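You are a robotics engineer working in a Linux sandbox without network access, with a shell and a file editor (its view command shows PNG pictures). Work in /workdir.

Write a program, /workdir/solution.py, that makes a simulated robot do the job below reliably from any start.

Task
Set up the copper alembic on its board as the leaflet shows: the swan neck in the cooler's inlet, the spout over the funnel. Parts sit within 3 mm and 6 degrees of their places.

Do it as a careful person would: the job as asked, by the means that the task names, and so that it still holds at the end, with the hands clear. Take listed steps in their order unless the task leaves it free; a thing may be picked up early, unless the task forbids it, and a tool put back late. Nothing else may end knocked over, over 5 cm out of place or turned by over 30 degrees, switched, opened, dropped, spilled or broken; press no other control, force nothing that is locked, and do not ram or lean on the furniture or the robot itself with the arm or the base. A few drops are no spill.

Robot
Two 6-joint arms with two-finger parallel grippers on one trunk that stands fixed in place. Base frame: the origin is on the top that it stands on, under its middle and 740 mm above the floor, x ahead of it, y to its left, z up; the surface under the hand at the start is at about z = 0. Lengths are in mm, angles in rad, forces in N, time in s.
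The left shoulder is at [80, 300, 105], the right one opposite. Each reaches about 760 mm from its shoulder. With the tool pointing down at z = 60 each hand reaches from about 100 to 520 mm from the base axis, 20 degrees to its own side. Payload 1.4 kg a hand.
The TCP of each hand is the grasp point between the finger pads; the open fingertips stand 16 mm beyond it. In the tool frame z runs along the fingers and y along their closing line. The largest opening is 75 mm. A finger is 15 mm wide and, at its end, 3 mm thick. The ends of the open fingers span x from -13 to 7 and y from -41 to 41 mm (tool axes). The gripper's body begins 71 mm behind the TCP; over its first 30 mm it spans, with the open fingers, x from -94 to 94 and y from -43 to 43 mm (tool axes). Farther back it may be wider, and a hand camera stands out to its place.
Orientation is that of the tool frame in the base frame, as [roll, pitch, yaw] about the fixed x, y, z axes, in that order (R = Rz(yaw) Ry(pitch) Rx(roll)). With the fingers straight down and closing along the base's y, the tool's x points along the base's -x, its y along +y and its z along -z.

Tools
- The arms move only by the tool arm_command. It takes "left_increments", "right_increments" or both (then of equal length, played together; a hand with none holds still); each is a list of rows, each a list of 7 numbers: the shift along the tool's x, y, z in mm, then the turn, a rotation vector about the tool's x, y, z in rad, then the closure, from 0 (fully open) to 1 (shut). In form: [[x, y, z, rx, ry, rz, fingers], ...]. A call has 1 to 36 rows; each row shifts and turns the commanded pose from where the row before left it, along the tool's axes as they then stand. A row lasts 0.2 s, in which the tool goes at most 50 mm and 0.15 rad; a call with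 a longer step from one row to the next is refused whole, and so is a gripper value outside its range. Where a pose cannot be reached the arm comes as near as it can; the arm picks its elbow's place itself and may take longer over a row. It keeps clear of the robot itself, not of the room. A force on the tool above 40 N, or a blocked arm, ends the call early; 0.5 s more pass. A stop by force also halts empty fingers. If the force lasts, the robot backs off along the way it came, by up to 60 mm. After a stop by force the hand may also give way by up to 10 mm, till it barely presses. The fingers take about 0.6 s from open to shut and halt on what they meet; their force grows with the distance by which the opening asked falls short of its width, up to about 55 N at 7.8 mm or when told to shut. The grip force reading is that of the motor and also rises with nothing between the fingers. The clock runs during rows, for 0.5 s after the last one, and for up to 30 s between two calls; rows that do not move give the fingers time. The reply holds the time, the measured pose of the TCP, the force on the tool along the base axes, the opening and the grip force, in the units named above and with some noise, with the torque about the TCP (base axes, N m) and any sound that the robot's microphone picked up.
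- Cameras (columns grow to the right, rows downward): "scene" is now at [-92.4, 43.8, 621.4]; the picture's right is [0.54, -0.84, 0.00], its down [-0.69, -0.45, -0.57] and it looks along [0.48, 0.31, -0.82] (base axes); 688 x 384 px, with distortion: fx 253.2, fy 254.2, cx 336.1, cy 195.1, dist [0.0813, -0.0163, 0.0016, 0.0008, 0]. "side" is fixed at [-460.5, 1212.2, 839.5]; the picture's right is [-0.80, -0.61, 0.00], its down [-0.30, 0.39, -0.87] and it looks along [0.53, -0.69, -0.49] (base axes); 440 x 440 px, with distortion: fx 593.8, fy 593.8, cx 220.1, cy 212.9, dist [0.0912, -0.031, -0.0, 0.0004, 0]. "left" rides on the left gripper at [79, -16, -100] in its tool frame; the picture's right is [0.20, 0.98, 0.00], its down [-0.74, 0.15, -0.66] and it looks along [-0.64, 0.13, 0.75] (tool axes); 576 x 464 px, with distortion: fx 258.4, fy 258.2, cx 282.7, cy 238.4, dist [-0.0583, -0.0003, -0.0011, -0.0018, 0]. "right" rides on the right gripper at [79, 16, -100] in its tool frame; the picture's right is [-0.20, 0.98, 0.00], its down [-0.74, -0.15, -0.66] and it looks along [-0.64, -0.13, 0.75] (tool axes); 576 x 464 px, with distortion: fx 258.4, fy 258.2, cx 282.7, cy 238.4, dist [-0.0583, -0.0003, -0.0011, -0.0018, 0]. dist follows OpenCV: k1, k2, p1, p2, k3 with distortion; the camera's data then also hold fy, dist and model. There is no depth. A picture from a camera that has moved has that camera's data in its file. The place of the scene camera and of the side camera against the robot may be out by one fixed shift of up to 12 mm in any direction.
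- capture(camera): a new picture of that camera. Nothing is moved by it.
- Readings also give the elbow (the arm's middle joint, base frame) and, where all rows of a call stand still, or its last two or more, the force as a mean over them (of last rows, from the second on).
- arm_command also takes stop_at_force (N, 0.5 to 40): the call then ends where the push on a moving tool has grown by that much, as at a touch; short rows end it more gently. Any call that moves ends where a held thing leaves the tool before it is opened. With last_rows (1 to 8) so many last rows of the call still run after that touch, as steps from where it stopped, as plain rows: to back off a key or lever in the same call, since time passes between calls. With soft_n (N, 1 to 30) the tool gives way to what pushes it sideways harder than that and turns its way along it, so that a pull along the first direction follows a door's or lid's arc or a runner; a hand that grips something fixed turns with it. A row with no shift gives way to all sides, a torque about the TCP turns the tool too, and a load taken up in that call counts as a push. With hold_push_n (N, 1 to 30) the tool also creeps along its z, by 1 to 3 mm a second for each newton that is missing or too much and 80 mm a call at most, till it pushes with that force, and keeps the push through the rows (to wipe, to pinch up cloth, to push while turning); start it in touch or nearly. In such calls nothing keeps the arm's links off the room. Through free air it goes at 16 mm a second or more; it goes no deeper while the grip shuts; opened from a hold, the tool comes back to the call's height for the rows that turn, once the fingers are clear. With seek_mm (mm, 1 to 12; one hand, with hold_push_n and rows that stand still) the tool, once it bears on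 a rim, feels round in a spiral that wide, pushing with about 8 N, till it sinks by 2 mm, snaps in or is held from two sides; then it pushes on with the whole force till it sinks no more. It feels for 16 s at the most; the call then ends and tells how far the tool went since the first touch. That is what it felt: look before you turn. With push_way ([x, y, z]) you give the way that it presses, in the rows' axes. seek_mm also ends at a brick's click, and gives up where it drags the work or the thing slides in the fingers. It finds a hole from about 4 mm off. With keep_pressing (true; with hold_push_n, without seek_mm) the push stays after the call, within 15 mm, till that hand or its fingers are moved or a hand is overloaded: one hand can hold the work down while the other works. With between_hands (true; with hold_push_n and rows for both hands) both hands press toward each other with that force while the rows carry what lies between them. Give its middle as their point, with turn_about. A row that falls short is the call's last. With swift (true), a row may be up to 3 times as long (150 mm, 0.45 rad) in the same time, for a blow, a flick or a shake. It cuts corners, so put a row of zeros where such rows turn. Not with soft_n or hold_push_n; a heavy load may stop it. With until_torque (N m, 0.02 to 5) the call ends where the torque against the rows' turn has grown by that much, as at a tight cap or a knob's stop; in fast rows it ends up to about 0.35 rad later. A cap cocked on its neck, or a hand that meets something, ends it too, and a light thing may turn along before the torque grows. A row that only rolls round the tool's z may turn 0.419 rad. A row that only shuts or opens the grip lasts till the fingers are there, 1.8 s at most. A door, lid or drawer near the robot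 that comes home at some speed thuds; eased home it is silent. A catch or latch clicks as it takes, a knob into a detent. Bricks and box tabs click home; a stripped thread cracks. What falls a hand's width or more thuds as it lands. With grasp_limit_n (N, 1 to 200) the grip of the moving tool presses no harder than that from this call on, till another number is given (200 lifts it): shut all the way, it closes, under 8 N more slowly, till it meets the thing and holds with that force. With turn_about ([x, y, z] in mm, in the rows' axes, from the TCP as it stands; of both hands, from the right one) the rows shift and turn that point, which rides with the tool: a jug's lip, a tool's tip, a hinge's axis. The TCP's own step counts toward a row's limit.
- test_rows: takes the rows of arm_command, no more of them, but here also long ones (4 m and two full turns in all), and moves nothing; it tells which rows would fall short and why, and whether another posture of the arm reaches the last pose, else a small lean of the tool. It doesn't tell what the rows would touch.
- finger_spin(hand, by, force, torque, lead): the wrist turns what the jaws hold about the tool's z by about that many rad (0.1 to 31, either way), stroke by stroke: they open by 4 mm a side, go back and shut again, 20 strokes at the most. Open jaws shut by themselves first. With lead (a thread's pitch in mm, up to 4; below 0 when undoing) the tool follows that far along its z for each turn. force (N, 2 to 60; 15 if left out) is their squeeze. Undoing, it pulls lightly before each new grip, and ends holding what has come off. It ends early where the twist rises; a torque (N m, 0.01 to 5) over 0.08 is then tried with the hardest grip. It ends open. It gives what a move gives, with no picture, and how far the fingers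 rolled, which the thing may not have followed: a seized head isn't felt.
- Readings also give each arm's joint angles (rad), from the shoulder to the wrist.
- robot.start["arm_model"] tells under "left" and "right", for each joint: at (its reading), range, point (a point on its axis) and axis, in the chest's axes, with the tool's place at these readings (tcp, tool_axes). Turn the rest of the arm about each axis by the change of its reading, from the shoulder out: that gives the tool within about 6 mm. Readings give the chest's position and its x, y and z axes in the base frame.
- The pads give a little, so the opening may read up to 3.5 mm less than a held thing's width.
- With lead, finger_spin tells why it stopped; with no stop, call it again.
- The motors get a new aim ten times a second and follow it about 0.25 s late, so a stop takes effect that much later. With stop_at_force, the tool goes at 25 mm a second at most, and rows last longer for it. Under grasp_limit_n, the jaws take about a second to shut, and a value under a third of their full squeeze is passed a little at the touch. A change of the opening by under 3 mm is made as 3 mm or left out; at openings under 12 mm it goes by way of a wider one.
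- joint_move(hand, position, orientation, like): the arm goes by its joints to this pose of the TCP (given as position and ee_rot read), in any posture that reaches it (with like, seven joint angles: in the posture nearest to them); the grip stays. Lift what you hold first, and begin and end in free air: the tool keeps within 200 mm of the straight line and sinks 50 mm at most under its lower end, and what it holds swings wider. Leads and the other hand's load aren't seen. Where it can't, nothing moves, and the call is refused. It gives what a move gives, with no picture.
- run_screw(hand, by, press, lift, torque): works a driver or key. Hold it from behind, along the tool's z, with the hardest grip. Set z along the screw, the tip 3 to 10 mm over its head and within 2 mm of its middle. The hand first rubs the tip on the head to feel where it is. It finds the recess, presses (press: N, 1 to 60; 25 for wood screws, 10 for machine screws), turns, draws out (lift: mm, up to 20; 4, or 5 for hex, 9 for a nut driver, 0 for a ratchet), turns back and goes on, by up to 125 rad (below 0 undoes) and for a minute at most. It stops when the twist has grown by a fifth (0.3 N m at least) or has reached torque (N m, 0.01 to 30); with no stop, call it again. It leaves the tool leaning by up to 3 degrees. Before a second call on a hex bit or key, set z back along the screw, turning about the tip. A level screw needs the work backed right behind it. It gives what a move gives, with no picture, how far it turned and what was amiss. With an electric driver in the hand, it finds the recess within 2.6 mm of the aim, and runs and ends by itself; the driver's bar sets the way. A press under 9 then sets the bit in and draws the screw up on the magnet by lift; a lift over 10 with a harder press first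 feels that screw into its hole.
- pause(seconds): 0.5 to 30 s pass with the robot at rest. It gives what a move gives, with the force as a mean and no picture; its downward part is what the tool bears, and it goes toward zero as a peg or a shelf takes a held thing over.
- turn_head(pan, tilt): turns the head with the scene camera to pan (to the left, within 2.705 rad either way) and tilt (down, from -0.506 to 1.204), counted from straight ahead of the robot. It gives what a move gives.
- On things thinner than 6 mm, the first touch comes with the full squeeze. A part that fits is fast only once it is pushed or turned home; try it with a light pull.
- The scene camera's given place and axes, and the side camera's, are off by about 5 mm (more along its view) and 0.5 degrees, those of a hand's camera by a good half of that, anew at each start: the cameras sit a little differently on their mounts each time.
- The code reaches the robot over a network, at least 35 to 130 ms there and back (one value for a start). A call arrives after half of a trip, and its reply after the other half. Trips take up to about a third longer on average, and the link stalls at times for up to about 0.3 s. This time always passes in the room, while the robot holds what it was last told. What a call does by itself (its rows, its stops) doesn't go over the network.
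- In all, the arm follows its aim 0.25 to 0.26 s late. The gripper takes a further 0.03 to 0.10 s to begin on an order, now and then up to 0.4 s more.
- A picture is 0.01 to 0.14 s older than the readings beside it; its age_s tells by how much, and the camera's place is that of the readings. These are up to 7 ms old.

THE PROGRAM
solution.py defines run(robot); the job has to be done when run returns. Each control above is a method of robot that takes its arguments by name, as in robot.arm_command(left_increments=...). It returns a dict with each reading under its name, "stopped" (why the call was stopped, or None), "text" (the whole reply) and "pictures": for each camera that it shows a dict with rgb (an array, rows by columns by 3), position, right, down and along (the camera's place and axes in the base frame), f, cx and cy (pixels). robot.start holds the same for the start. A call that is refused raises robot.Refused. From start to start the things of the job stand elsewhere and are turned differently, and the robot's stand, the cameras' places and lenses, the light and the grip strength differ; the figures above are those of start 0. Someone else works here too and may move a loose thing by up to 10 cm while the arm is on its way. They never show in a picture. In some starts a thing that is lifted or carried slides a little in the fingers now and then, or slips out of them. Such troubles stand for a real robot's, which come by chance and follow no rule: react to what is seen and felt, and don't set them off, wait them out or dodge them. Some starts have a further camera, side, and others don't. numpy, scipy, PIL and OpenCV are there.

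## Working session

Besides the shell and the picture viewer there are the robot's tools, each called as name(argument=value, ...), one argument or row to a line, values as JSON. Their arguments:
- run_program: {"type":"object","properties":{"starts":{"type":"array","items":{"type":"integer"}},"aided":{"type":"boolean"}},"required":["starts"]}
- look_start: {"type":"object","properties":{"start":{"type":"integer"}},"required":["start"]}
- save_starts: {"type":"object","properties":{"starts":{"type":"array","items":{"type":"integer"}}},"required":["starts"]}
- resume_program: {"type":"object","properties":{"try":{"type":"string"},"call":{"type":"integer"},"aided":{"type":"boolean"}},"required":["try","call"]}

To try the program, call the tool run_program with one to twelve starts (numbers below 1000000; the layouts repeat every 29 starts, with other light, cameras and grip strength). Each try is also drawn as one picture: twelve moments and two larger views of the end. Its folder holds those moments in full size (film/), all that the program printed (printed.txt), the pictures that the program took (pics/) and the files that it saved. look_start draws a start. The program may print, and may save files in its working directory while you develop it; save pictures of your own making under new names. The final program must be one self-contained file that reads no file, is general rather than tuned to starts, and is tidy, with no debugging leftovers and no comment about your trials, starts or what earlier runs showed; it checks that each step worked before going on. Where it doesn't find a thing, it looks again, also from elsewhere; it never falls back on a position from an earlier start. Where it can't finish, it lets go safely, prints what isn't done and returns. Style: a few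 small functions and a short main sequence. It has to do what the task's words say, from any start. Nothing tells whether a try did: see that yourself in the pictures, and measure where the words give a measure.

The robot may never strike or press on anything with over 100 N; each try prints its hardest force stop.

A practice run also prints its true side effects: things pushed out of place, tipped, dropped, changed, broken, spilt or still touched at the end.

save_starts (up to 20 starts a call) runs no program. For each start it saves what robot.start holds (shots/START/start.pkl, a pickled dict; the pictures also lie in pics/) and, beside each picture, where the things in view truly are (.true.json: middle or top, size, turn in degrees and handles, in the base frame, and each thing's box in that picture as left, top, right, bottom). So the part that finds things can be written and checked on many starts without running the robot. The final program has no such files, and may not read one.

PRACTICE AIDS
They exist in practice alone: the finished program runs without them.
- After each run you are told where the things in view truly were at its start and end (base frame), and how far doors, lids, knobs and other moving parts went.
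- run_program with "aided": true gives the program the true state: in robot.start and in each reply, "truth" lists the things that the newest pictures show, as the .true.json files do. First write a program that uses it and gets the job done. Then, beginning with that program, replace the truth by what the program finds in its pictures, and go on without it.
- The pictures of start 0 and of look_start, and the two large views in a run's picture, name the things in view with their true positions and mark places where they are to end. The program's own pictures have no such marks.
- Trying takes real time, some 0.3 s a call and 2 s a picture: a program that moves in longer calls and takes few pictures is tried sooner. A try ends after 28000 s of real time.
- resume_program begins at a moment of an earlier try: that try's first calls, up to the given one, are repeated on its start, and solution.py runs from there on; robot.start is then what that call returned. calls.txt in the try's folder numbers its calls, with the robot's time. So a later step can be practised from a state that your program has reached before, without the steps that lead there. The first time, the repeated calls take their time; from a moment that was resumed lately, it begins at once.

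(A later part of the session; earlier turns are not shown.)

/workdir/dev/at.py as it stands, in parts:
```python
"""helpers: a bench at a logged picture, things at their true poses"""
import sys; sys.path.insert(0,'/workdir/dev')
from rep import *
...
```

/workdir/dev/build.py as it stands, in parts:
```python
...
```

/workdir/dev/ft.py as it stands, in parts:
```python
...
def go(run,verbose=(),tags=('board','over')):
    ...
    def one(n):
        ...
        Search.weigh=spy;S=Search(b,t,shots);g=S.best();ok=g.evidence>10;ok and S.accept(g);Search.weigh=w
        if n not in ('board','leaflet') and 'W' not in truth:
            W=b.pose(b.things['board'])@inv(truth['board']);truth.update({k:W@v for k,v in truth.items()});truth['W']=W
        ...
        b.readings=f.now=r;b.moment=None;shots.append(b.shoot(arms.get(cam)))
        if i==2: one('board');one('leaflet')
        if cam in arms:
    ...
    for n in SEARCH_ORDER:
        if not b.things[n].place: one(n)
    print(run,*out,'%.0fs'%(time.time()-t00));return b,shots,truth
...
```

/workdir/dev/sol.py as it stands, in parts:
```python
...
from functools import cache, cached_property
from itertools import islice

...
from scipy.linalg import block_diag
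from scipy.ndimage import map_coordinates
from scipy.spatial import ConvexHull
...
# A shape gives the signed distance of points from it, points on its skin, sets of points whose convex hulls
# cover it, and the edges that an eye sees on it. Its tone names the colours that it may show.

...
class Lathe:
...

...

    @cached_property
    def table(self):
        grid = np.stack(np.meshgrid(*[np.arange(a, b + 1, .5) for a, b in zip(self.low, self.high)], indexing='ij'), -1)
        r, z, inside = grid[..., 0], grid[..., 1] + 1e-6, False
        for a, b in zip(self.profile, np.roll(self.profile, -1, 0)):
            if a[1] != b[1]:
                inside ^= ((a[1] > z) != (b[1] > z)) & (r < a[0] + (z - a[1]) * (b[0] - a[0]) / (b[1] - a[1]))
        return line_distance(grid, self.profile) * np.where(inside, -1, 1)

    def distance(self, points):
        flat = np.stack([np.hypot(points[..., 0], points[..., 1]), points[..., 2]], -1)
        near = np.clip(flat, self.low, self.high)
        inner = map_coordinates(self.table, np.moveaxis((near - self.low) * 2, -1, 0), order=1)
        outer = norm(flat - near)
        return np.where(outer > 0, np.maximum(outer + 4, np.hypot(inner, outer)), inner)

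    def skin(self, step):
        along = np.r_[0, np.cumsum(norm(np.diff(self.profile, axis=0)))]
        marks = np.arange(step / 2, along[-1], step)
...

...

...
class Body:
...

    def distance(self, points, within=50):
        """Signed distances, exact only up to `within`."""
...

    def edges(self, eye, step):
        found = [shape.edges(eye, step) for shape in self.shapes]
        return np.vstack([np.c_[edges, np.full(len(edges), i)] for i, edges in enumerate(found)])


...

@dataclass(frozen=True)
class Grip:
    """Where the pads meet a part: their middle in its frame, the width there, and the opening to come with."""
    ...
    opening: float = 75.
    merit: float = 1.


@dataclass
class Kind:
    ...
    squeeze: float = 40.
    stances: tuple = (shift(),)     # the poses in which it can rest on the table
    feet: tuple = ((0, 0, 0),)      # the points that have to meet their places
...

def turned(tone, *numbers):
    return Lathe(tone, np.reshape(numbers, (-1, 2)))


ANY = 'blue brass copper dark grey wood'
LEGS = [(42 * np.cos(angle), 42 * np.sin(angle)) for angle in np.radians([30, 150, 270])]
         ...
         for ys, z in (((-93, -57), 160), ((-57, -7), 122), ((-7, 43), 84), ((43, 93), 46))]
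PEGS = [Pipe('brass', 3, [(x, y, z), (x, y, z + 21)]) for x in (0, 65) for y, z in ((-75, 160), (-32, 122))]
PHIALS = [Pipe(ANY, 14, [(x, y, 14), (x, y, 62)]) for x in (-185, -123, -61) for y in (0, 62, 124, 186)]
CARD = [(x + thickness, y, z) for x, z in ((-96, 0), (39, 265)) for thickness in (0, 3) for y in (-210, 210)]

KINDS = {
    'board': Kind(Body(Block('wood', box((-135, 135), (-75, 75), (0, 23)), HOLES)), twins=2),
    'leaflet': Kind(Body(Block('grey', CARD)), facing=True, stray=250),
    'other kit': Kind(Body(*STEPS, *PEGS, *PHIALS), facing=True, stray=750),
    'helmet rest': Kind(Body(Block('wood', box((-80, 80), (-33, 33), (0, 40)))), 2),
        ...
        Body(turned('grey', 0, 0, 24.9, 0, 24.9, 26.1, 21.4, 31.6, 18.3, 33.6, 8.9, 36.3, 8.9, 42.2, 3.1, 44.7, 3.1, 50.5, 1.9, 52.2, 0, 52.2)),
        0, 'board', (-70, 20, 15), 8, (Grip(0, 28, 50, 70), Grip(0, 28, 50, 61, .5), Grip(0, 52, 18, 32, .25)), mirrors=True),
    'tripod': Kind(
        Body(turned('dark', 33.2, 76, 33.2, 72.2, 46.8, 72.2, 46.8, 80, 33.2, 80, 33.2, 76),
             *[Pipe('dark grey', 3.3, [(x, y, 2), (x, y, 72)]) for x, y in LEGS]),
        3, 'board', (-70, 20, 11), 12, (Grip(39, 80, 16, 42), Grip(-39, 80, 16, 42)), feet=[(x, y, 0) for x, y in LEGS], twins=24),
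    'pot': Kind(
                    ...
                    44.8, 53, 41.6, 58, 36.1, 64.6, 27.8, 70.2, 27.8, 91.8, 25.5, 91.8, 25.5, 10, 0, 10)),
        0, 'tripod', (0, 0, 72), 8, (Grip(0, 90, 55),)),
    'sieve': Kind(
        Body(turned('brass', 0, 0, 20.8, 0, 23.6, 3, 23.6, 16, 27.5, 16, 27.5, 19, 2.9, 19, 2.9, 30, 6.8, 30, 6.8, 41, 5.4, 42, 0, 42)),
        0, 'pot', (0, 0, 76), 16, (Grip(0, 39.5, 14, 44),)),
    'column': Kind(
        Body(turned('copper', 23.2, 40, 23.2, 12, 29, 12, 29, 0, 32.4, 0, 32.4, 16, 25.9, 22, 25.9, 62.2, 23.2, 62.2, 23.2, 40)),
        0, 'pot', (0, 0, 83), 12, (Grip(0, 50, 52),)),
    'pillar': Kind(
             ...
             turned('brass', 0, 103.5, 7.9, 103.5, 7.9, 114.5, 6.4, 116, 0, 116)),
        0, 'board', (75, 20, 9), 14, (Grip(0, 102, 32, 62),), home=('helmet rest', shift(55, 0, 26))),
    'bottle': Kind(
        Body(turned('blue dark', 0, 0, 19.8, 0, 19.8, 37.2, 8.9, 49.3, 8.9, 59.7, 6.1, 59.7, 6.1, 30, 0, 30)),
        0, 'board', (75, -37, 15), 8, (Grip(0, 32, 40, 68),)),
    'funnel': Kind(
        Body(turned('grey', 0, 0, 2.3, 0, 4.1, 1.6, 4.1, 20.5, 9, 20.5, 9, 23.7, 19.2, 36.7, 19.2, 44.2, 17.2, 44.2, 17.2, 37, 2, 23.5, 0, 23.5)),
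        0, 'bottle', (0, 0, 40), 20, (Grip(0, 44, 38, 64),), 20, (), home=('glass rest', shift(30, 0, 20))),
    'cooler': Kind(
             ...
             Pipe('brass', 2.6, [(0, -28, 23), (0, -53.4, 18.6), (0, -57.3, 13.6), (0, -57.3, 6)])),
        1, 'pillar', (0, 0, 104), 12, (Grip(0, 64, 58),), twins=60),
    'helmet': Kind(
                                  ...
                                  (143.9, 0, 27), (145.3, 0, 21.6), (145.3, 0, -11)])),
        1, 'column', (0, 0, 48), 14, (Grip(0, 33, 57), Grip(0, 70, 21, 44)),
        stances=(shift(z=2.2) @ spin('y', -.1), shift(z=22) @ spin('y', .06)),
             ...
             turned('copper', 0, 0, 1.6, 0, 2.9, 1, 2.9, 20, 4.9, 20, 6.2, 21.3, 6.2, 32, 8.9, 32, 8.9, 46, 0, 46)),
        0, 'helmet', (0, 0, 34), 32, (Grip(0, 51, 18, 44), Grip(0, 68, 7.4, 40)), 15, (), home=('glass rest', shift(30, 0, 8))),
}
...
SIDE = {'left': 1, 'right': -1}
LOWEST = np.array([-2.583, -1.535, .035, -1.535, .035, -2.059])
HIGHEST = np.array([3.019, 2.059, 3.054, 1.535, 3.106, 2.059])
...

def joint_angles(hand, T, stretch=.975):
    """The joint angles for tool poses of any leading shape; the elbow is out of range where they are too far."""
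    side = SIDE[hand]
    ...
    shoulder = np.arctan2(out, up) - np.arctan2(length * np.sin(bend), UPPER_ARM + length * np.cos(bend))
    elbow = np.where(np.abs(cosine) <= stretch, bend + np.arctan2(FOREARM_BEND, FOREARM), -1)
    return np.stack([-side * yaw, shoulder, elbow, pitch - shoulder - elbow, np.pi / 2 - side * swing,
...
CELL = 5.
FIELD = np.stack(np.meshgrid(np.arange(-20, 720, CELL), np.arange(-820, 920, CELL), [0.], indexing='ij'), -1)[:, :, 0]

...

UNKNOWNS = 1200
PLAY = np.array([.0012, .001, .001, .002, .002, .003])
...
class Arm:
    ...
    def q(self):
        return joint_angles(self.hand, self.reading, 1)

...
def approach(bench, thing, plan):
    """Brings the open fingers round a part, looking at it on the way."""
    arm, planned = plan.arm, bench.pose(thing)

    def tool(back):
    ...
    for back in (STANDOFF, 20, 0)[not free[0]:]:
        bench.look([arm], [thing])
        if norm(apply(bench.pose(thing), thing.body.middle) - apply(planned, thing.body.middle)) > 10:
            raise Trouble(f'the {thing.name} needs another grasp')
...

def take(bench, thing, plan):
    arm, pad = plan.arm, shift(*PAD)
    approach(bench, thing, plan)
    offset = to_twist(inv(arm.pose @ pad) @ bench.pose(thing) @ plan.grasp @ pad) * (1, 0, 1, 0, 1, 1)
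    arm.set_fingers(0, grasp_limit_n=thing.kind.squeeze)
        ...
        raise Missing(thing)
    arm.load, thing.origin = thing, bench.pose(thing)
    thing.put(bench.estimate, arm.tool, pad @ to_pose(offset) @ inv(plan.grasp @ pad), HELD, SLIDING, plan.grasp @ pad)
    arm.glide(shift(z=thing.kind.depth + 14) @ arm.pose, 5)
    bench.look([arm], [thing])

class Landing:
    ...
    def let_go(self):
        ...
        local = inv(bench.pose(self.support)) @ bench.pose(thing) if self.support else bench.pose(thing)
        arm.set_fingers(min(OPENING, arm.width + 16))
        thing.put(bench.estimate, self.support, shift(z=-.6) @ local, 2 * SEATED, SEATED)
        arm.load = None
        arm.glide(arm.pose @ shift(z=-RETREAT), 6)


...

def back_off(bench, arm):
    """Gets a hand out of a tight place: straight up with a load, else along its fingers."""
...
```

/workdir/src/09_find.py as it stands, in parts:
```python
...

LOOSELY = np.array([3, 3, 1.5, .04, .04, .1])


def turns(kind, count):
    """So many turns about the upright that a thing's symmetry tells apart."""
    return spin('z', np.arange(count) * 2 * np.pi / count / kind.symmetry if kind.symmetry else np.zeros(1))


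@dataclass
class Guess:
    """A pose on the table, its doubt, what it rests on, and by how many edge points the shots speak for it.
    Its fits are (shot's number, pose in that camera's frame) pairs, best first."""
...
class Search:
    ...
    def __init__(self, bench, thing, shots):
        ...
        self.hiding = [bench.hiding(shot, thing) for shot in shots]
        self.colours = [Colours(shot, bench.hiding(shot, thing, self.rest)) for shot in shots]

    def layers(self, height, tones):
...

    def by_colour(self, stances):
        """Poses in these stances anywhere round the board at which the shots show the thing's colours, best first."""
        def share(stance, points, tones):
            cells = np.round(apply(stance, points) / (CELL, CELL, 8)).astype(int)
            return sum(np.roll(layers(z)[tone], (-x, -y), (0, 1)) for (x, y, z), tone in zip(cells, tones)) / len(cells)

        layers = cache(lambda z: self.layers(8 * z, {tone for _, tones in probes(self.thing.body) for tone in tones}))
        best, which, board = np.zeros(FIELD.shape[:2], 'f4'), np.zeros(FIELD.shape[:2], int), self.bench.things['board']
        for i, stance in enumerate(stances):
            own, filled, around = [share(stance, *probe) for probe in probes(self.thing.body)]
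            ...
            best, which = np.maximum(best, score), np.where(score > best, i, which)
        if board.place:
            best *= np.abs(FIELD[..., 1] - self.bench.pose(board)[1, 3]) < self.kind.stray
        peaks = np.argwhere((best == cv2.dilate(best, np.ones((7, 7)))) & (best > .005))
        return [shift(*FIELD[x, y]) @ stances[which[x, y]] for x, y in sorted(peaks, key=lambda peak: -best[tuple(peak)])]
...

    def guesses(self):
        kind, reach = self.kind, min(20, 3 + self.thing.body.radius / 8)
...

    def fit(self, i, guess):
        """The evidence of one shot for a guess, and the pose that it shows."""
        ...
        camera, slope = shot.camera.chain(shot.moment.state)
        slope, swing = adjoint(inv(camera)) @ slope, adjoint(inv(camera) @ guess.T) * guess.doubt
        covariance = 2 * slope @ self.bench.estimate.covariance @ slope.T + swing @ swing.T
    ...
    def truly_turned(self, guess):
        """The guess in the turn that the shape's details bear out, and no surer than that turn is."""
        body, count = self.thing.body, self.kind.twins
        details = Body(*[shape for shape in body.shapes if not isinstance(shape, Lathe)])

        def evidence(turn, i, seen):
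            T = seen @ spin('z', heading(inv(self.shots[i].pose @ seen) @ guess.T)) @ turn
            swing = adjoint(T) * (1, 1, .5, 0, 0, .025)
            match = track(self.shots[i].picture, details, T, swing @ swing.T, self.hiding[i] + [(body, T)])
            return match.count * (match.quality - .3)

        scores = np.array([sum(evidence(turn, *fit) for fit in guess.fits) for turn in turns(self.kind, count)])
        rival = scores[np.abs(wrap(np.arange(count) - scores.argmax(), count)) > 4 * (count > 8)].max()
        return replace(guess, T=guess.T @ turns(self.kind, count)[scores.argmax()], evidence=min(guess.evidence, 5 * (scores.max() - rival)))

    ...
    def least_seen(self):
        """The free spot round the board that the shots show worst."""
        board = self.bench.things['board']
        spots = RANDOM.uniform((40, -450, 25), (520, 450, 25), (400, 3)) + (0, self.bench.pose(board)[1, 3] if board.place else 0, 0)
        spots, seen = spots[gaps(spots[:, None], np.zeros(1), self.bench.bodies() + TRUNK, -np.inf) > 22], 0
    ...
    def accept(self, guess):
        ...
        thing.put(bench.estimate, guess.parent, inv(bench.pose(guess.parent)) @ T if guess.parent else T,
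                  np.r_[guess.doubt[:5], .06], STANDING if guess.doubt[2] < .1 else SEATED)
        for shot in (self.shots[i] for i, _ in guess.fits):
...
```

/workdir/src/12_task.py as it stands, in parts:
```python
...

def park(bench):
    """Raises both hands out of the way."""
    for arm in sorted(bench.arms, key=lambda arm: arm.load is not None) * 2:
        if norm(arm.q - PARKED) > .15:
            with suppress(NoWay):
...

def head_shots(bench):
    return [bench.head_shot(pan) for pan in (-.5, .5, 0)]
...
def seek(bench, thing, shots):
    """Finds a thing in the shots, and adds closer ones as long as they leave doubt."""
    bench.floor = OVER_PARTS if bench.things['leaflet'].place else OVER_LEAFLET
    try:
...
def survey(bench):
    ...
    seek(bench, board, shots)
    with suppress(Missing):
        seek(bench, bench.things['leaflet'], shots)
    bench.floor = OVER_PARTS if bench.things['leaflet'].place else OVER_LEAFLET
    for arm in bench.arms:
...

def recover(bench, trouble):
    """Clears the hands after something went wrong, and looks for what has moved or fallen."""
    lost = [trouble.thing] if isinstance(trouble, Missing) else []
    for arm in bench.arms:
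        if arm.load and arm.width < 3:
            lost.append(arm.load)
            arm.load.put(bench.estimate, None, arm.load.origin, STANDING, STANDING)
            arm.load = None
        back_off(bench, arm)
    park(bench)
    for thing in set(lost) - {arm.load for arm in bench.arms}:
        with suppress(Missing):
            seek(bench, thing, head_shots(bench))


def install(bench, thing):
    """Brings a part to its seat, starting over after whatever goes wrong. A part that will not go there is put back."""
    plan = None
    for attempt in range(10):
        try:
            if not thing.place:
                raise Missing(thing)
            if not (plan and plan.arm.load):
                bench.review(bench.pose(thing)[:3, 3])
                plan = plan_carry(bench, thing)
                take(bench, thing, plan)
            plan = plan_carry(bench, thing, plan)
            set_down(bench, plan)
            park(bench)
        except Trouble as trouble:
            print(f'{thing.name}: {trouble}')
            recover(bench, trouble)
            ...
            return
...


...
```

```bash
cd /workdir; cp -r src /tmp/src_v3; export OMP_NUM_THREADS=1 OPENBLAS_NUM_THREADS=1; cat > /tmp/ed.py <<'E'
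import re
def sub(f,a,b,n=1):
    f='/workdir/src/'+[x for x in __import__('os').listdir('/workdir/src') if x.startswith(f+'_')][0];s=open(f).read()
    assert s.count(a)>=1,(f,a)
    assert n!=1 or s.count(a)==1,(f,a,s.count(a))
    open(f,'w').write(s.replace(a,b))
E
cp /tmp/ed.py dev/ed.py; cat > /tmp/e.py <<'E'
import sys; sys.path.insert(0,'/workdir/dev')
from ed import sub
sub('01','from scipy.ndimage import map_coordinates','from scipy.ndimage import map_coordinates, minimum_filter')
sub('02','''Its tone names the colours that it may show.''','''Its tone names the colours that it may show; a shape of the
# table's tone is only an obstacle.''')
sub('02','''        found = [shape.edges(eye, step) for shape in self.shapes]
        return np.vstack([np.c_[edges, np.full(len(edges), i)] for i, edges in enumerate(found)])''',
'''        found = {i: shape.edges(eye, step) for i, shape in enumerate(self.shapes) if shape.tone != 'table'}
        return np.vstack([np.c_[edges, np.full(len(edges), i)] for i, edges in found.items()])''')
sub('02','''    def distance(self, points, within=50):''','''    @cached_property
    def details(self):
        """What is not round about it."""
        return Body(*[shape for shape in self.shapes if not isinstance(shape, Lathe)])

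    def distance(self, points, within=50):''')
sub('03','''    merit: float = 1.
''','''    merit: float = 1.
    roll: float = 0.                # the closing line's angle to the level
''')
sub('03','''    stances: tuple = (shift(),)  ''','''    holds: tuple = ()               # further grips for when it has fallen over
    stances: tuple = (shift(),)  ''')
sub('03','@dataclass\nclass Kind:','@dataclass(eq=False)\nclass Kind:')
sub('03','''

def turned(tone''','''
    @cached_property
    def fallen(self):
        """The poses in which it comes to rest on its side or head."""
        skin = np.vstack([shape.skin(2) for shape in self.body.shapes])
        poses = spin('y', np.radians(np.c_[0:181:1.5])) @ self.turns(120 // (self.symmetry or 1))
        lowest = (poses[..., 2, :3] @ skin[ConvexHull(skin).vertices].T).min(-1)
        height = poses[..., 2, :3] @ skin.mean(0) - lowest
        stable = height == minimum_filter(height, 11, mode=('nearest', 'wrap'))
        stable[:15], stable[-1, 1:] = False, False
        return tuple(shift(z=-z) @ T for z, T in zip(lowest[stable], poses[stable]))

    def turns(self, count):
        """So many turns about its axis that its symmetry tells apart."""
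        return spin('z', np.arange(count) * 2 * np.pi / count / self.symmetry if self.symmetry else np.zeros(1))


def turned(tone''')
sub('03','''PHIALS = [Pipe(ANY, 14, [(x, y, 14), (x, y, 62)]) for x in (-185, -123, -61) for y in (0, 62, 124, 186)]
''','''PHIALS = [Pipe(ANY, radius, [(x, y, low), (x, y, high)]) for x in (-185, -123, -61) for y in (0, 60, 120, 180)
          for radius, low, high in ((13.7, 3, 46), (9.8, 60, 74))]
TRAY = Block('copper wood', box((-203, 13), (230, 522), (0, 20.5)))
''')
sub('03','''PEGS = [Pipe('brass', 3, [(x, y, z), (x, y, z + 21)]) for x in (0, 65) for y, z in ((-75, 160), (-32, 122))]''',
'''PEGS = [Pipe('table', 3, [(x, y, z), (x, y, z + 21)]) for x in (0, 65) for y, z in ((-75, 160), (-32, 122))]''')
sub('03','''Kind(Body(*STEPS, *PEGS, *PHIALS), facing''','''Kind(Body(*STEPS, *PEGS, *PHIALS, TRAY, Block('table', np.add(CARD, (170, 370, 0)))), facing''')
sub('03',"(Grip(39, 80, 16, 42), Grip(-39, 80, 16, 42)), feet=[(x, y, 0) for x, y in LEGS], twins=24),",
"""(Grip(39, 77, 16, 42), Grip(-39, 77, 16, 42)), 60,
        (Grip(41, 76, 8, 36, .6, np.pi / 2), Grip(-42, 35, 6.6, 36, .4)), feet=[(x, y, 0) for x, y in LEGS], twins=24),""")
sub('03',"Grip(0, 52, 18, 32, .25)), mirrors=True),","Grip(0, 52, 18, 32, .25)),\n        holds=(Grip(0, 14, 50, 70),), mirrors=True),")
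sub('03',"(Grip(0, 90, 55),)),","(Grip(0, 90, 55),), holds=(Grip(0, 82, 55), Grip(0, 0, 63, merit=.5))),")
sub('03',"(Grip(0, 39.5, 14, 44),)),","(Grip(0, 39.5, 14, 44),), holds=(Grip(0, 14, 55, merit=.6),)),")
sub('03',"(Grip(0, 50, 52),)),","(Grip(0, 50, 52),), holds=(Grip(0, 36, 52), Grip(0, 10, 65, merit=.5))),")
sub('03',"(Grip(0, 102, 32, 62),), home=","(Grip(0, 102, 32, 62),), holds=(Grip(0, 58, 25, 55),), home=")
sub('03',"(Grip(0, 32, 40, 68),)),","(Grip(0, 32, 40, 68),), holds=(Grip(0, 18, 40, 68),)),")
sub('03',"(Grip(0, 44, 38, 64),), 20, (), home=","(Grip(0, 44, 38, 64),), 20, (Grip(0, 39, 38, 64), Grip(0, 6, 8.2, 36, .6)), (),\n        home=")
sub('03',"(Grip(0, 64, 58),), twins=60),","(Grip(0, 64, 58),), holds=(Grip(0, 40, 58),), twins=60),")
sub('03',"(Grip(0, 33, 57), Grip(0, 70, 21, 44)),","(Grip(0, 33, 57), Grip(0, 70, 21, 44)), holds=(Grip(0, 24, 57), Grip(0, 61, 21, 44, .6)),")
sub('03',"(Grip(0, 51, 18, 44), Grip(0, 68, 7.4, 40)), 15, (), home=","(Grip(0, 51, 18, 44), Grip(0, 68, 7.4, 40), Grip(0, 92, 7.4, 36, .3)), 15,\n        (Grip(0, 40, 18, 44),), (), home=")
sub('04','LOWEST = np.array([-2.583, -1.535, .035,','LOWEST = np.array([-2.583, -1.535, .48,')
sub('04','def joint_angles(hand, T, stretch=.975):','def joint_angles(hand, T):')
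sub('04','; the elbow is out of range where they are too far.','; the elbow is straight, and so out of range, where they are too far.')
sub('04',"elbow = np.where(np.abs(cosine) <= stretch, bend + np.arctan2(FOREARM_BEND, FOREARM), -1)","elbow = bend + np.arctan2(FOREARM_BEND, FOREARM)")
sub('07','joint_angles(self.hand, self.reading, 1)','joint_angles(self.hand, self.reading)')
sub('05b','np.arange(-820, 920, CELL)','np.arange(-820, 1300, CELL)')
sub('06','UNKNOWNS = 1200','UNKNOWNS = 1800')
E
python /tmp/e.py; python dev/build.py; cat > /tmp/t.py <<'E'
import sys; sys.path.insert(0,'/workdir/dev')
from at import *
for n in ORDER:
    k=KINDS[n];t=time.time();print(n,[(round(np.degrees(lean(T))),round(np.degrees(np.arctan2(T[2,1],-T[2,0]))),round(apply(T,k.body.middle)[2])) for T in k.fallen],'%.1f'%(time.time()-t))
E
python /tmp/t.py
```

```text
burner [(90, 0, 25), (132, 0, 20)] 0.0
tripod [(72, 30, 35), (180, 0, 38)] 0.0
pot [(114, 0, 44), (180, 0, 46)] 0.0
sieve [(74, 0, 28), (134, 0, 18), (180, 0, 21)] 0.0
column [(98, 0, 30), (180, 0, 31)] 0.0
pillar [(90, 0, 16), (180, 0, 58)] 0.0
bottle [(90, 0, 20), (180, 0, 30)] 0.0
funnel [(68, 0, 12), (180, 0, 22)] 0.0
cooler [(90, 27, 22), (90, 153, 22), (180, 0, 50)] 0.0
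helmet [(101, 81, 19), (101, -81, 19), (120, 81, 20), (120, -81, 20), (174, 6, 33), (174, -6, 33)] 0.0
thermometer [(94, 0, 8)] 0.0
```

```bash
cd /workdir; export OMP_NUM_THREADS=1 OPENBLAS_NUM_THREADS=1; cat > /tmp/e.py <<'E'
import sys; sys.path.insert(0,'/workdir/dev')
from ed import sub
# ---- picture
sub('05','''    return max(matches, key=lambda match: match.quality)
''','''    return max(matches, key=lambda match: match.quality)


def detail_evidence(picture, body, T, others):
    """By how many edge points a picture speaks for the turn of a body that is round but for its details."""
    swing = adjoint(T) * (1, 1, .5, 0, 0, .025)
    match = track(picture, body.details, T, swing @ swing.T, others + [(body, T)])
    return match.count * (match.quality - .3)
''')
# ---- colours
sub('05b','''    """How likely it is that each pixel of a shot has each tone. What known bodies cover counts as table."""

    def __init__(self, shot, known):''','''    """How likely it is that each pixel of a shot has each tone.
    What known bodies cover counts as table, and so does the wood of those on which a thing may lie."""

    def __init__(self, shot, known, grounds=()):''')
sub('05b','''odds / (odds.sum(0) + .2))}
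''','''odds / (odds.sum(0) + .2))}
        ground = self.maps['wood'] * shot.picture.covered(grounds)
        self.maps['table'], self.maps['wood'] = self.maps['table'] + ground, self.maps['wood'] - ground
''')
# ---- arm
sub('07','''        self.closure, self.load = 0., None
''','''        self.closure, self.load, self.grip = 0., None, None
''')
sub('07','''    def balls(self, q, width):''','''    def release(self):
        """Opens the fingers a little and draws them back."""
        self.set_fingers(min(OPENING, self.width + PARTING))
        self.load = None
        self.glide(self.pose @ shift(z=-RETREAT), 6)

    def balls(self, q, width):''')
sub('07','MARGIN = 24.\n','MARGIN, STANDOFF, RETREAT, PARTING = 24., 45., 26., 16.\n')
sub('07','''    def bodies(self, q):
        """The arm at these joint readings as (body, pose) pairs."""
        frames = self.tool.frames(q)
''','''    def bodies(self, q, width=None):
        """The arm at these joint readings as (body, pose) pairs."""
        frames, width = self.tool.frames(q), round(width or self.width)
''')
sub('07','''        return [(Body(Pipe('dark', 50, line), Pipe('dark', 44, wrist)), shift()), (hand_body(self.hand), frames[5]), (fingers(round(self.width)), frames[5])]''',
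'''        return [(Body(Pipe('dark', 50, line), Pipe('dark', 64, line[1:3]), Pipe('dark', 44, wrist)), shift()),
                (hand_body(self.hand), frames[5]), (fingers(width), frames[5])]''')
sub('07','''            self.play(self.reading, links(self.hand, a + np.outer(share, b - a))[5])
''','''            self.play(self.reading, links(self.hand, a + np.outer(share, b - a))[5])
            if norm(self.reading[:3, 3] - fine[-1, :3, 3]) > 2 * MARGIN:
                raise Blocked('the arm fell short')
''')
sub('07',"if slack(via) < .1 or via[2] < .55 or not free(via, via):","if slack(via) < .1 or not free(via, via):")
# ---- bench
sub('08','''        self.alarms = 0
''','''        self.alarms, self.dropped = 0, False
''')
sub('08','''    def state(self):''','''    def holder(self, thing):
        return next((arm for arm in self.arms if arm.load is thing), None)

    def state(self):''')
sub('08','''    def sight(self, shot, thing, slip=1):
        """Takes a thing's fit to a shot into the estimate; False if it is not there, None if it is not in view."""
        match, expected, covariance = self.match(shot, thing, slip)
        if match.count < 25 or not self.bears_out(shot, thing, match):
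            return None if match.count < 25 else False
        information = tempered(match, thing.body) / (1 if match.quality > CONVINCING else 16)
        surprise = to_twist(match.T @ inv(expected))
        if surprise @ np.linalg.solve(np.eye(6) + information @ covariance, information) @ surprise > 25:
            thing.put(self.estimate, thing.place.parent, thing.place.local(), 2 * slip * thing.wander, thing.wander, thing.pivot)
            shot.moment.state[thing] = thing.place
''','''    def loosen(self, shot, thing, slip, turn=np.eye(4)):
        """Forgets how exactly a thing that has shifted sat on its parent."""
        thing.put(self.estimate, thing.place.parent, thing.place.local() @ turn, 2 * slip * thing.wander, thing.wander, inv(turn) @ thing.pivot)
        shot.moment.state[thing] = thing.place

    def follow_turn(self, shot, thing, match):
        """Notices if a held part has turned about its own axis, which its round outline does not show."""
        turns, hiding = spin('z', np.linspace(-.45, .45, 19)), self.hiding(shot, thing)
        scores = [detail_evidence(shot.picture, thing.body, match.T @ turn, hiding) for turn in turns]
        if max(scores) > max(*scores[8:11], 0) * 1.3 + 6:
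            self.loosen(shot, thing, 3, turns[np.argmax(scores)])

    def sight(self, shot, thing, slip=1):
        """Takes a thing's fit to a shot into the estimate; False if it is not there, None if it is not in view."""
        match, expected, covariance = self.match(shot, thing, slip)
        if self.holder(thing) and match.count >= 25 and match.quality < .55:
            wider = self.match(shot, thing, 5)[0]
            match, slip = (wider, 5) if wider.quality > match.quality + .1 else (match, slip)
        if match.count < 25 or not self.bears_out(shot, thing, match):
            return None if match.count < 25 else False
        information = tempered(match, thing.body) / (1 if match.quality > CONVINCING else 16)
        surprise = to_twist(match.T @ inv(expected))
        if surprise @ np.linalg.solve(np.eye(6) + information @ covariance, information) @ surprise > 25:
            self.loosen(shot, thing, slip)
''')
sub('08','''        shot.moment.sightings.append((shot.camera, thing, match.T, information))''','''        shot.moment.sightings.append((shot.camera, thing, match.T, information))''')
sub('08','''merit = (slack(q) > .12) * novelty''','''merit = (slack(q) > .12) * (poses[:, 0, 3] > 40) * novelty''')
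E
python /tmp/e.py; grep -n "def sight" -A22 src/08_bench.py | head -40
```

```text
139:    def sight(self, shot, thing, slip=1):
140-        """Takes a thing's fit to a shot into the estimate; False if it is not there, None if it is not in view."""
141-        match, expected, covariance = self.match(shot, thing, slip)
142-        if self.holder(thing) and match.count >= 25 and match.quality < .55:
143-            wider = self.match(shot, thing, 5)[0]
144-            match, slip = (wider, 5) if wider.quality > match.quality + .1 else (match, slip)
145-        if match.count < 25 or not self.bears_out(shot, thing, match):
146-            return None if match.count < 25 else False
147-        information = tempered(match, thing.body) / (1 if match.quality > CONVINCING else 16)
148-        surprise = to_twist(match.T @ inv(expected))
149-        if surprise @ np.linalg.solve(np.eye(6) + information @ covariance, information) @ surprise > 25:
150-            self.loosen(shot, thing, slip)
151-        shot.moment.sightings.append((shot.camera, thing, match.T, information))
152-        self.estimate.solve()
153-        return True
154-
155-    def look(self, arms, things):
156-        """Looks at things with these arms' cameras; raises if one that they should show is not there."""
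157-        shots = [self.shoot(arm) for arm in arms]
158-        for thing in things:
159-            for slip in (1, 5):
160-                seen = [self.sight(shot, thing, slip) for shot in shots]
161-                if any(seen) or False not in seen:
```

```bash
cd /workdir; export OMP_NUM_THREADS=1 OPENBLAS_NUM_THREADS=1; cat > /tmp/e.py <<'E'
import sys; sys.path.insert(0,'/workdir/dev')
from ed import sub
sub('08','''    def follow_turn(self, shot, thing, match):
        """Notices if a held part has turned about its own axis, which its round outline does not show."""
        turns, hiding = spin('z', np.linspace(-.45, .45, 19)), self.hiding(shot, thing)
        scores = [detail_evidence(shot.picture, thing.body, match.T @ turn, hiding) for turn in turns]
''','''    def follow_turn(self, shot, thing):
        """Notices if a held part has turned about its own axis, which its round outline does not show."""
        turns, hiding, seen = spin('z', np.linspace(-.45, .45, 19)), self.hiding(shot, thing), self.match(shot, thing, 3)[0].T
        seen = seen @ spin('z', heading(inv(seen) @ shot.moment.relative(shot.camera, thing)[0]))
        scores = [detail_evidence(shot.picture, thing.body, seen @ turn, hiding) for turn in turns]
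''')
sub('08','''        for thing in things:
            for slip in (1, 5):''','''        for thing in things:
            if thing.kind.twins > 2 and self.holder(thing) is arms[0]:
                self.follow_turn(shots[0], thing)
            for slip in (1, 5):''')
sub('09','''LOOSELY = np.array([3, 3, 1.5, .04, .04, .1])


def turns(kind, count):
    """So many turns about the upright that a thing's symmetry tells apart."""
    return spin('z', np.arange(count) * 2 * np.pi / count / kind.symmetry if kind.symmetry else np.zeros(1))
''','''LOOSELY = np.array([3, 3, 1.5, .04, .04, .1])


def has_fallen(T):
    return lean(T) > .3


def pivot_of(body, T):
    """The frame on a body in which the doubt of its pose is given."""
    return pose(T[:3, :3].T, body.middle) if has_fallen(T) else np.eye(4)
''')
sub('09','''        self.colours = [Colours(shot, bench.hiding(shot, thing, self.rest)) for shot in shots]
''','''        self.board = bench.things['board']
        grounds = [self.board] if thing.dropped else []
        self.colours = [Colours(shot, bench.hiding(shot, thing, self.rest, *grounds),
                                [(ground.body, inv(shot.pose) @ bench.pose(ground)) for ground in grounds]) for shot in shots]
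        self.layer = cache(lambda z: self.layers(8 * z, {tone for _, tones in probes(thing.body) for tone in tones}))
''')
sub('09','''    def by_colour(self, stances):
        """Poses in these stances anywhere round the board at which''','''    def by_colour(self, stances, on_board):
        """Poses in these stances, on or anywhere round the board, at which''')
sub('09','np.roll(layers(z)[tone]','np.roll(self.layer(z)[tone]')
sub('09','''        layers = cache(lambda z: self.layers(8 * z, {tone for _, tones in probes(self.thing.body) for tone in tones}))
        best, which, board = np.zeros(FIELD.shape[:2], 'f4'), np.zeros(FIELD.shape[:2], int), self.bench.things['board']
''','''        best, which, stances = np.zeros(FIELD.shape[:2], 'f4'), np.zeros(FIELD.shape[:2], int), shift(z=BOARD_TOP * on_board) @ stances
''')
sub('09','''        if board.place:
            best *= np.abs(FIELD[..., 1] - self.bench.pose(board)[1, 3]) < self.kind.stray
''','''        if self.board.place:
            board = self.bench.pose(self.board)
            best *= self.board.body.distance(apply(inv(board), FIELD + (0, 0, 4))) < 0 if on_board else np.abs(FIELD[..., 1] - board[1, 3]) < self.kind.stray
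''')
s=open('/workdir/src/09_find.py').read();a=s.index('    def guesses(self):');b=s.index('    def fit(self, i, guess):')
open('/workdir/src/09_find.py','w').write(s[:a]+'''    def likely(self):
        """Guesses at the places where the thing was, where it is kept, and where it may have dropped in."""
        bench, thing = self.bench, self.thing
        found = [Guess(bench.pose(thing), 3 * thing.wander, thing.place.parent)] if thing.place else []
        if self.rest and self.rest.place:
            homes = bench.pose(self.rest) @ spin('z', np.array([0, np.pi])) @ self.kind.home[1]
            found += [Guess(T, LOOSELY, self.rest) for T in homes if self.has_room(T)]
        if thing.dropped:
            found.append(Guess(seat_of(bench, thing), LOOSELY, bench.things[self.kind.support]))
        return found

    def guesses(self):
        kind, reach, found = self.kind, min(20, 3 + self.thing.body.radius / 8), self.likely()
        stances = kind.stances + (kind.fallen if self.thing.dropped else ())
        for stance, on_board in product(stances, range(1 + self.thing.dropped)):
            if kind.facing:
                turns = spin('z', np.linspace(-.16, .16, 5))
            elif has_fallen(stance) and lean(stance) < 3.1:
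                turns = spin('z', np.arange(24) * np.pi / 12)
            else:
                turns = kind.turns(int(np.clip(kind.body.radius, 36, 72)) // max(kind.symmetry, 1))
            doubt = np.r_[reach, reach, (4, .05, .05) if lean(stance) else STANDING[2:5], .04 if kind.facing else .12]
            spots = filter(self.has_room, self.by_colour(turns @ stance, on_board))
            found += [Guess(T, doubt) for T in islice(spots, max(2, (6 if kind.support else 10) // len(stances)))]
        return found

'''+s[b:])
sub('09',"adjoint(inv(camera) @ guess.T) * guess.doubt","adjoint(inv(camera) @ guess.T @ pivot_of(body, guess.T)) * guess.doubt")
sub('09','''        body, count = self.thing.body, self.kind.twins
        details = Body(*[shape for shape in body.shapes if not isinstance(shape, Lathe)])

        def evidence(turn, i, seen):
            T = seen @ spin('z', heading(inv(self.shots[i].pose @ seen) @ guess.T)) @ turn
            swing = adjoint(T) * (1, 1, .5, 0, 0, .025)
            match = track(self.shots[i].picture, details, T, swing @ swing.T, self.hiding[i] + [(body, T)])
            return match.count * (match.quality - .3)

        scores = np.array([sum(evidence(turn, *fit) for fit in guess.fits) for turn in turns(self.kind, count)])
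''','''        def evidence(turn, i, seen):
            T = seen @ spin('z', heading(inv(self.shots[i].pose @ seen) @ guess.T)) @ turn
            return detail_evidence(self.shots[i].picture, self.thing.body, T, self.hiding[i])

        count, turns = self.kind.twins, self.kind.turns(self.kind.twins)
        scores = np.array([sum(evidence(turn, *fit) for fit in guess.fits) for turn in turns])
''')
sub('09','guess.T @ turns(self.kind, count)[scores.argmax()]','guess.T @ turns[scores.argmax()]')
sub('09','''        board = self.bench.things['board']
        spots = RANDOM.uniform((40, -450, 25), (520, 450, 25), (400, 3)) + (0, self.bench.pose(board)[1, 3] if board.place else 0, 0)''',
'''        middle = self.bench.pose(self.board)[1, 3] if self.board.place else 0
        spots = RANDOM.uniform((40, middle - 450, 25), (520, middle + 450, 25), (400, 3))''')
sub('09','STANDING if guess.doubt[2] < .1 else SEATED)','STANDING if guess.doubt[2] < .1 else SEATED, pivot_of(thing.body, T))')
sub('01','from itertools import islice','from itertools import islice, product')
sub('03',"(-75, 75), (0, 23))","(-75, 75), (0, BOARD_TOP))")
sub('03',"ANY = 'blue","BOARD_TOP = 23.\nANY = 'blue")
E
python /tmp/e.py
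cat > src/10_plan.py <<'E'
# ---------------------------------------------------------------- choosing a grasp

TILTS, ALL_TILTS, TURNS = np.radians(np.r_[-14:42:7, 42:63:3.5, 63:99:7]), np.radians(np.r_[-180:180:10]), 36
PAD = np.array([-2.5, 0, 3])


@dataclass
class Plan:
    """An arm, its grip and grasp, and the part's turn about its own axis at the goal. The goal is the seat, unless there is
    a spot: a pose on the table, or in the air if the other hand then takes the part over."""
    merit: float
    arm: Arm
    grip: Grip
    grasp: np.ndarray
    turn: float = 0.
    spot: np.ndarray = None
    then: 'Plan' = None


def seat_of(bench, thing):
    """A part's place: on its support as that stands, drawn a little toward its true place, and turned as the board is."""
    board, kind, true = bench.pose(bench.things['board']), thing.kind, np.zeros(3)
    position = apply(bench.pose(bench.things[kind.support]), kind.seat)
    while kind.support:
        true, kind = true + kind.seat, KINDS[kind.support]
    pull = (apply(board, true) - position) * (1, 1, 0)
    return pose(board[:3, :3], position + unit(pull) * min(norm(pull), .5))


class Grasps:
    """An arm's poses in a part's frame, a row for each grip and tilt and a column for each turn about the part's axis."""

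    def __init__(self, bench, arm, thing, grips, poses):
        self.bench, self.arm, self.thing, self.grips = bench, arm, thing, grips
        self.poses = spin('z', np.arange(TURNS) * 2 * np.pi / TURNS) @ np.array(poses)[:, None]
        self.free, self.steps = np.ones(self.poses.shape[:2], bool), range(0, TURNS, TURNS // (thing.kind.symmetry or TURNS))

    @classmethod
    def possible(cls, bench, arm, thing, fallen=False):
        """All grasps that the part's own shape leaves room for. Of the usual ones, a turn points straight to the seat."""
        seat, kind = seat_of(bench, thing), thing.kind
        straight = spin('z', 0 if fallen else arm.bearing(seat[:3, 3]) - heading(seat))
        ways = product(kind.grips + kind.holds, ALL_TILTS, (0, 6)) if fallen else product(kind.grips, TILTS, (0,))
        rows = [(grip, straight @ shift(0, grip.y, grip.z) @ spin('x', grip.roll) @ aim(0., tilt) @ shift(*-PAD - (0, 0, shallow)))
                for grip, tilt, shallow in ways]
        grasps = cls(bench, arm, thing, *zip(*rows))
        for grip, poses, free in zip(grasps.grips, grasps.poses, grasps.free):
            poses = poses[:TURNS if kind.symmetry else 1]
            pads = [(x, side * grip.width / 2, z) for side in (1, -1) for x, z in ((-2.5, -4), (-2.5, 3), (1, 11), (-9, 3), (6, 3))]
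            free &= thing.body.distance(apply(poses, pads)).reshape(-1, 2, 5).min(2).max(1) < 3
            for width, back in ((grip.width + 8, 0), (grip.opening, 0), (grip.opening, 14), (grip.opening, 28)):
                balls = hand_balls(arm.hand, round(width))
                free &= (thing.body.distance(apply(poses @ shift(z=-back), balls[:, :3]), 36) - balls[:, 3]).min(-1) > 1
        return grasps

    def merits(self, T, rise, standoff):
        """How good each grasp is for taking or leaving the part at pose T; 0 if it is impossible."""
        tools, obstacles, merit = T @ self.poses, self.bench.bodies(self.thing), np.zeros(self.free.shape)
        q = self.arm.tool.readings(np.array([tools, tools @ shift(z=-standoff), shift(z=rise) @ tools]))
        room = slack(q).min(0)
        for grip in set(self.grips):
            good = self.free & (room > .04) & np.array([[other is grip] for other in self.grips])
            if good.any():
                gap = self.arm.clearance(q[:, good].reshape(-1, 6), obstacles, grip.opening).reshape(3, -1)
                gap = np.min([gap[0], gap[1] - 2, gap[2] - 2], axis=0)
                awkward = .5 * np.abs(lean(tools[good] @ spin('y', np.pi)) - .45) + .15 * norm(q[0, good, 4:] - (np.pi / 2, 0))
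                merit[good] = grip.merit * (gap > 2) * np.sqrt(np.clip(gap / 22, 0, 1) * np.minimum(room[good] / .3, 1)) * np.exp(-awkward)
        return merit

    def turned(self, merit):
        """The merits for each turn that the part's symmetry leaves free."""
        return np.array([np.roll(merit, -step, -1) for step in self.steps])

    def pairing(self, taking, leaving, spot=None):
        """The grasp that serves best at both ends."""
        merit = np.sqrt(taking * self.turned(leaving))
        step, row, column = np.unravel_index(merit.argmax(), merit.shape)
        return Plan(merit.max(), self.arm, self.grips[row], self.poses[row, column], self.steps[step] * 2 * np.pi / TURNS, spot)

    def draw(self, merit, count):
        """Grasps drawn by lot, the better the likelier: their merits, grips and poses."""
        rows, columns = np.divmod(RANDOM.choice(merit.size, count, p=merit.ravel() / merit.sum()), TURNS)
        return merit[rows, columns], np.array(self.grips)[rows], self.poses[rows, columns]


def spare_spots(bench, thing):
    """Poses in which a part could stand free on the table, between the other things."""
    spread = [bench.pose(other)[1, 3] for other in bench.known() if other.kind.support] + [-250, 100]
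    x, y = RANDOM.uniform(140, 480, 300), RANDOM.uniform(min(spread), max(spread), 300)
    poses = np.array([shift(*spot) for spot in zip(x, y)]) @ spin('z', RANDOM.uniform(-np.pi, np.pi, 300)) @ thing.kind.stances[0]
    shadow = apply(poses, thing.body.skin) * (1, 1, 0) + (0, 0, 15)
    return list(poses[gaps(shadow, np.zeros(1), bench.bodies(thing) + TRUNK, -np.inf) > 28])


def meetings(giving, giving_merit, taking, taking_merit, count=20000):
    """Plans by which one hand holds a part up and the other takes it over."""
    giver, taker, things = giving.arm, taking.arm, giving.bench.bodies(giving.thing)
    (merit, grips, grasps), (next_merit, next_grips, next_grasps) = giving.draw(giving_merit, count), taking.draw(taking_merit, count)
    tools = aim(-SIDE[giver.hand] * RANDOM.uniform(0, 1.8, count), RANDOM.uniform(.1, 2, count)) @ spin('z', RANDOM.uniform(-2, 2, count))
    tools[:, :3, 3] = RANDOM.uniform((200, -150, 150), (420, 150, 360), (count, 3))
    spots = tools @ inv(grasps)
    q = giver.tool.readings(tools[:, None] @ [shift(), shift(z=-RETREAT)])
    next_q = taker.tool.readings((spots @ next_grasps)[:, None] @ [shift(), shift(z=-20), shift(z=-STANDOFF)])
    room = np.minimum(slack(q).min(1), slack(next_q).min(1))
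    merit = np.sqrt(merit * next_merit * (room > .1) * np.clip(room / .3, 0, 1))
    for i in np.argsort(-merit)[:min(600, np.count_nonzero(merit))]:
        grip, next_grip = grips[i], next_grips[i]
        holding, closed = giver.bodies(q[i, 0], grip.width), taker.bodies(next_q[i, 0], next_grip.width)
        gap = taker.clearance(next_q[i], holding, next_grip.opening).min()
        if gap > 4:
            gap = min(gap, *taker.clearance(next_q[i, :1], holding, next_grip.width), *giver.clearance(q[i], closed, grip.width + PARTING),
                      *giver.clearance(q[i], things, grip.width, (giving.thing.body, inv(grasps[i]))) - MARGIN,
                      *taker.clearance(next_q[i], things, next_grip.opening) - MARGIN)
        if gap > 4:
            yield Plan(.4 * merit[i] * min(gap / 12, 1), giver, grip, grasps[i], 0., spots[i], Plan(0., taker, next_grip, next_grasps[i]))


def plan_carry(bench, thing, spots=()):
    """The best way to bring a part to its seat, or else to a spot or to the other hand, from where there is a good way."""
    def rated(choices, *where):
        return [grasps.merits(*where) for grasps in choices]

    def best(choices, taking, leaving, spot=None):
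        return max((grasps.pairing(*ends, spot) for grasps, *ends in zip(choices, taking, leaving)), key=lambda plan: plan.merit)

    holder, goal = bench.holder(thing), (seat_of(bench, thing), thing.kind.depth + 7, RETREAT)
    now = later = [Grasps.possible(bench, arm, thing) for arm in bench.arms]
    if holder:
        now = [Grasps(bench, holder, thing, [holder.grip], [inv(thing.place.local())])]
    elif has_fallen(bench.pose(thing)):
        now = [Grasps.possible(bench, arm, thing, fallen=True) for arm in bench.arms]
    here, seat = [np.eye(1, TURNS)] if holder else rated(now, bench.pose(thing), thing.kind.depth + 14, STANDOFF), rated(later, *goal)
    plan = best(now, here, seat if now is later else rated(now, *goal))
    enough = (.17 if holder else .44) * (np.max(here) * np.max(seat)) ** .25
    for spot in [*spots, *spare_spots(bench, thing)[:30 if holder or now is later else 4]] if thing.kind.stances else ():
        if plan.merit >= enough:
            break
        there = rated(later, spot, 30, STANDOFF)
        first = best(now, here, there if now is later else rated(now, spot, 30, RETREAT), spot)
        first.merit = .55 * np.sqrt(first.merit * best(later, there, seat).merit)
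        plan = max(plan, first, key=lambda plan: plan.merit)
    for giving, merit in zip(now, here):
        other = giving.arm is bench.arms[0]
        onward = np.maximum(later[other].turned(seat[other]).max(0), .1 * later[other].free * np.max(seat, axis=(0, 2))[:, None])
        if plan.merit < enough / 2 and merit.any() and onward.any():
            plan = max([plan, *islice(meetings(giving, merit, later[other], onward), 20)], key=lambda plan: plan.merit)
    if not plan.merit:
        raise NoWay(f'no grasp brings the {thing.name} to its place')
    return plan
E
cat > /tmp/e.py <<'E'
import sys; sys.path.insert(0,'/workdir/dev')
from ed import sub
sub('11','''    arm, planned = plan.arm, bench.pose(thing)
''','''    arm, planned, giver = plan.arm, bench.pose(thing), bench.holder(thing)
''')
sub('11','''        bench.look([arm], [thing])
        if norm(apply(bench.pose(thing), thing.body.middle) - apply(planned, thing.body.middle)) > 10:''',
'''        bench.look([giver, arm] if giver else [arm], [thing])
        if norm(apply(bench.pose(thing), thing.body.middle) - apply(planned, thing.body.middle)) > 12:''')
sub('11','''def take(bench, thing, plan):
    arm, pad = plan.arm, shift(*PAD)
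''','''def take(bench, thing, plan):
    """Grips a part and lifts it, or has the other hand let go of it."""
    arm, pad, giver = plan.arm, shift(*PAD), bench.holder(thing)
''')
sub('11','''    arm.load, thing.origin = thing, bench.pose(thing)
    thing.put(bench.estimate, arm.tool, pad @ to_pose(offset) @ inv(plan.grasp @ pad), HELD, SLIDING, plan.grasp @ pad)
    arm.glide(shift(z=thing.kind.depth + 14) @ arm.pose, 5)
''','''    arm.load, arm.grip, thing.origin = thing, plan.grip, thing.origin if giver else bench.pose(thing)
    thing.put(bench.estimate, arm.tool, pad @ to_pose(offset) @ inv(plan.grasp @ pad), HELD, SLIDING, plan.grasp @ pad)
    if giver:
        giver.release()
    else:
        arm.glide(shift(z=thing.kind.depth + 14) @ arm.pose, 5)
''')
sub('11','''        arm.set_fingers(min(OPENING, arm.width + 16))
        thing.put(bench.estimate, self.support, shift(z=-.6) @ local, 2 * SEATED, SEATED)
        arm.load = None
        arm.glide(arm.pose @ shift(z=-RETREAT), 6)
''','''        thing.put(bench.estimate, self.support, shift(z=-.6) @ local, 2 * SEATED, SEATED)
        arm.release()
''')
sub('11','''def back_off(bench, arm):''','''def hand_over(bench, plan):
    thing = plan.arm.load
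    plan.arm.travel(plan.arm.tool.readings(plan.spot @ plan.grasp))
    bench.look([plan.arm], [thing])
    take(bench, thing, plan.then)


def back_off(bench, arm):''')
s=open('/workdir/src/12_task.py').read();a=s.index('def recover(');
open('/workdir/src/12_task.py','w').write(s[:a]+'''def recover(bench, trouble):
    """Clears the hands after something went wrong, and looks for what has moved or fallen."""
    lost = [trouble.thing] if isinstance(trouble, Missing) and not bench.holder(trouble.thing) else []
    for arm in sorted(bench.arms, key=lambda arm: arm.load is not None):
        if arm.load:
            arm.set_fingers(0)
        if arm.load and arm.width < 3:
            lost.append(arm.load)
            arm.load.place, arm.load.dropped, arm.load = None, True, None
        back_off(bench, arm)
    park(bench, loaded=bool(lost))
    for thing in lost:
        with suppress(Missing):
            seek(bench, thing, head_shots(bench))


def advance(bench, thing):
    """Takes a part unless it is held, and brings it to its seat, to a spare spot or into the other hand."""
    spots = []
    if not thing.place:
        raise Missing(thing)
    if not bench.holder(thing):
        bench.review(bench.pose(thing)[:3, 3])
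        plan = plan_carry(bench, thing)
        spots = [] if plan.spot is None or plan.then else [plan.spot]
        take(bench, thing, plan)
    plan = plan_carry(bench, thing, spots)
    (hand_over if plan.then else set_down)(bench, plan)
    park(bench, loaded=False)


def install(bench, thing):
    """Brings a part to its seat, starting over after whatever goes wrong. A part that will not go there is put back."""
    for _ in range(14):
        try:
            advance(bench, thing)
        except Trouble as trouble:
            print(f'{thing.name}: {trouble}')
            with suppress(Blocked):
                recover(bench, trouble)
        if seated(bench, thing):
            return
    if bench.holder(thing):
        set_down(bench, Plan(0., bench.holder(thing), None, None, spot=thing.origin))
    raise Trouble(f'the {thing.name} could not be seated')


'''+s[s.index('def run('):])
sub('12','''def park(bench):
    """Raises both hands out of the way."""
    for arm in sorted(bench.arms, key=lambda arm: arm.load is not None) * 2:
        if norm(arm.q - PARKED) > .15:''','''def park(bench, loaded=True):
    """Raises the hands out of the way, or only the empty ones."""
    for arm in sorted(bench.arms, key=lambda arm: arm.load is not None) * 2:
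        if norm(arm.q - PARKED) > .15 and (loaded or not arm.load):''')
sub('12','''def head_shots(bench):''','''def headroom(bench):
    """The height above which the hands meet nothing that has yet to be found."""
    return OVER_PARTS if all(thing.place for thing in bench.things.values() if thing.kind.facing) else OVER_LEAFLET


def head_shots(bench):''')
sub('12','''bench.floor = OVER_PARTS if bench.things['leaflet'].place else OVER_LEAFLET''','bench.floor = headroom(bench)',2)
sub('12','''    with suppress(Missing):
        seek(bench, bench.things['leaflet'], shots)
''','''    for name in ('leaflet', 'other kit'):
        with suppress(Missing):
            seek(bench, bench.things[name], shots)
''')
E
python /tmp/e.py; python dev/build.py; sed -i "s/if i==2: one('board');one('leaflet')/if i==2: one('board');one('leaflet');one('other kit')/; s/if n not in ('board','leaflet') and/if n not in ('board','leaflet','other kit') and/; s/        if not b.things\[n\].place: one(n)/        one(n)/" dev/ft.py; (python dev/ft.py 017_start37 017_start52 017_start43 017_start31 > /tmp/f1.txt & python dev/ft.py 017_start40 017_start44 017_start54 017_start57 > /tmp/f2.txt; wait); cat /tmp/f1.txt /tmp/f2.txt
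```

```text
Shell command timed out.
Tool interaction exceeded 880.0 seconds.
```

```bash

```

```text
(no output)
```

```bash
cd /workdir; ps aux --sort=-%mem | head -5 | cut -c1-200; cat /tmp/f1.txt /tmp/f2.txt; wc -l src/1*.py; free -m
```

```text
USER       PID %CPU %MEM    VSZ   RSS TTY      STAT START   TIME COMMAND
root         1  0.3  0.3  67608 13028 ?        S<Ll 15:29   1:06 /process_api --firecracker-init --addr 0.0.0.0:2024 --max-ws-buffer-size 32768 --block-local-connections --log-vsock-port 5002 --contro
agent     5653  0.0  0.1   5392  4312 ?        Ss   20:51   0:00 bash /dev/fd/3
agent     5666  0.0  0.1   7112  4224 ?        R    20:51   0:00 ps aux --sort=-%mem
  149 src/10_plan.py
  131 src/11_handle.py
  146 src/12_task.py
  426 total
               total        used        free      shared  buff/cache   available
Mem:            3984         259        3822          13          53        3725
Swap:              0           0           0
```

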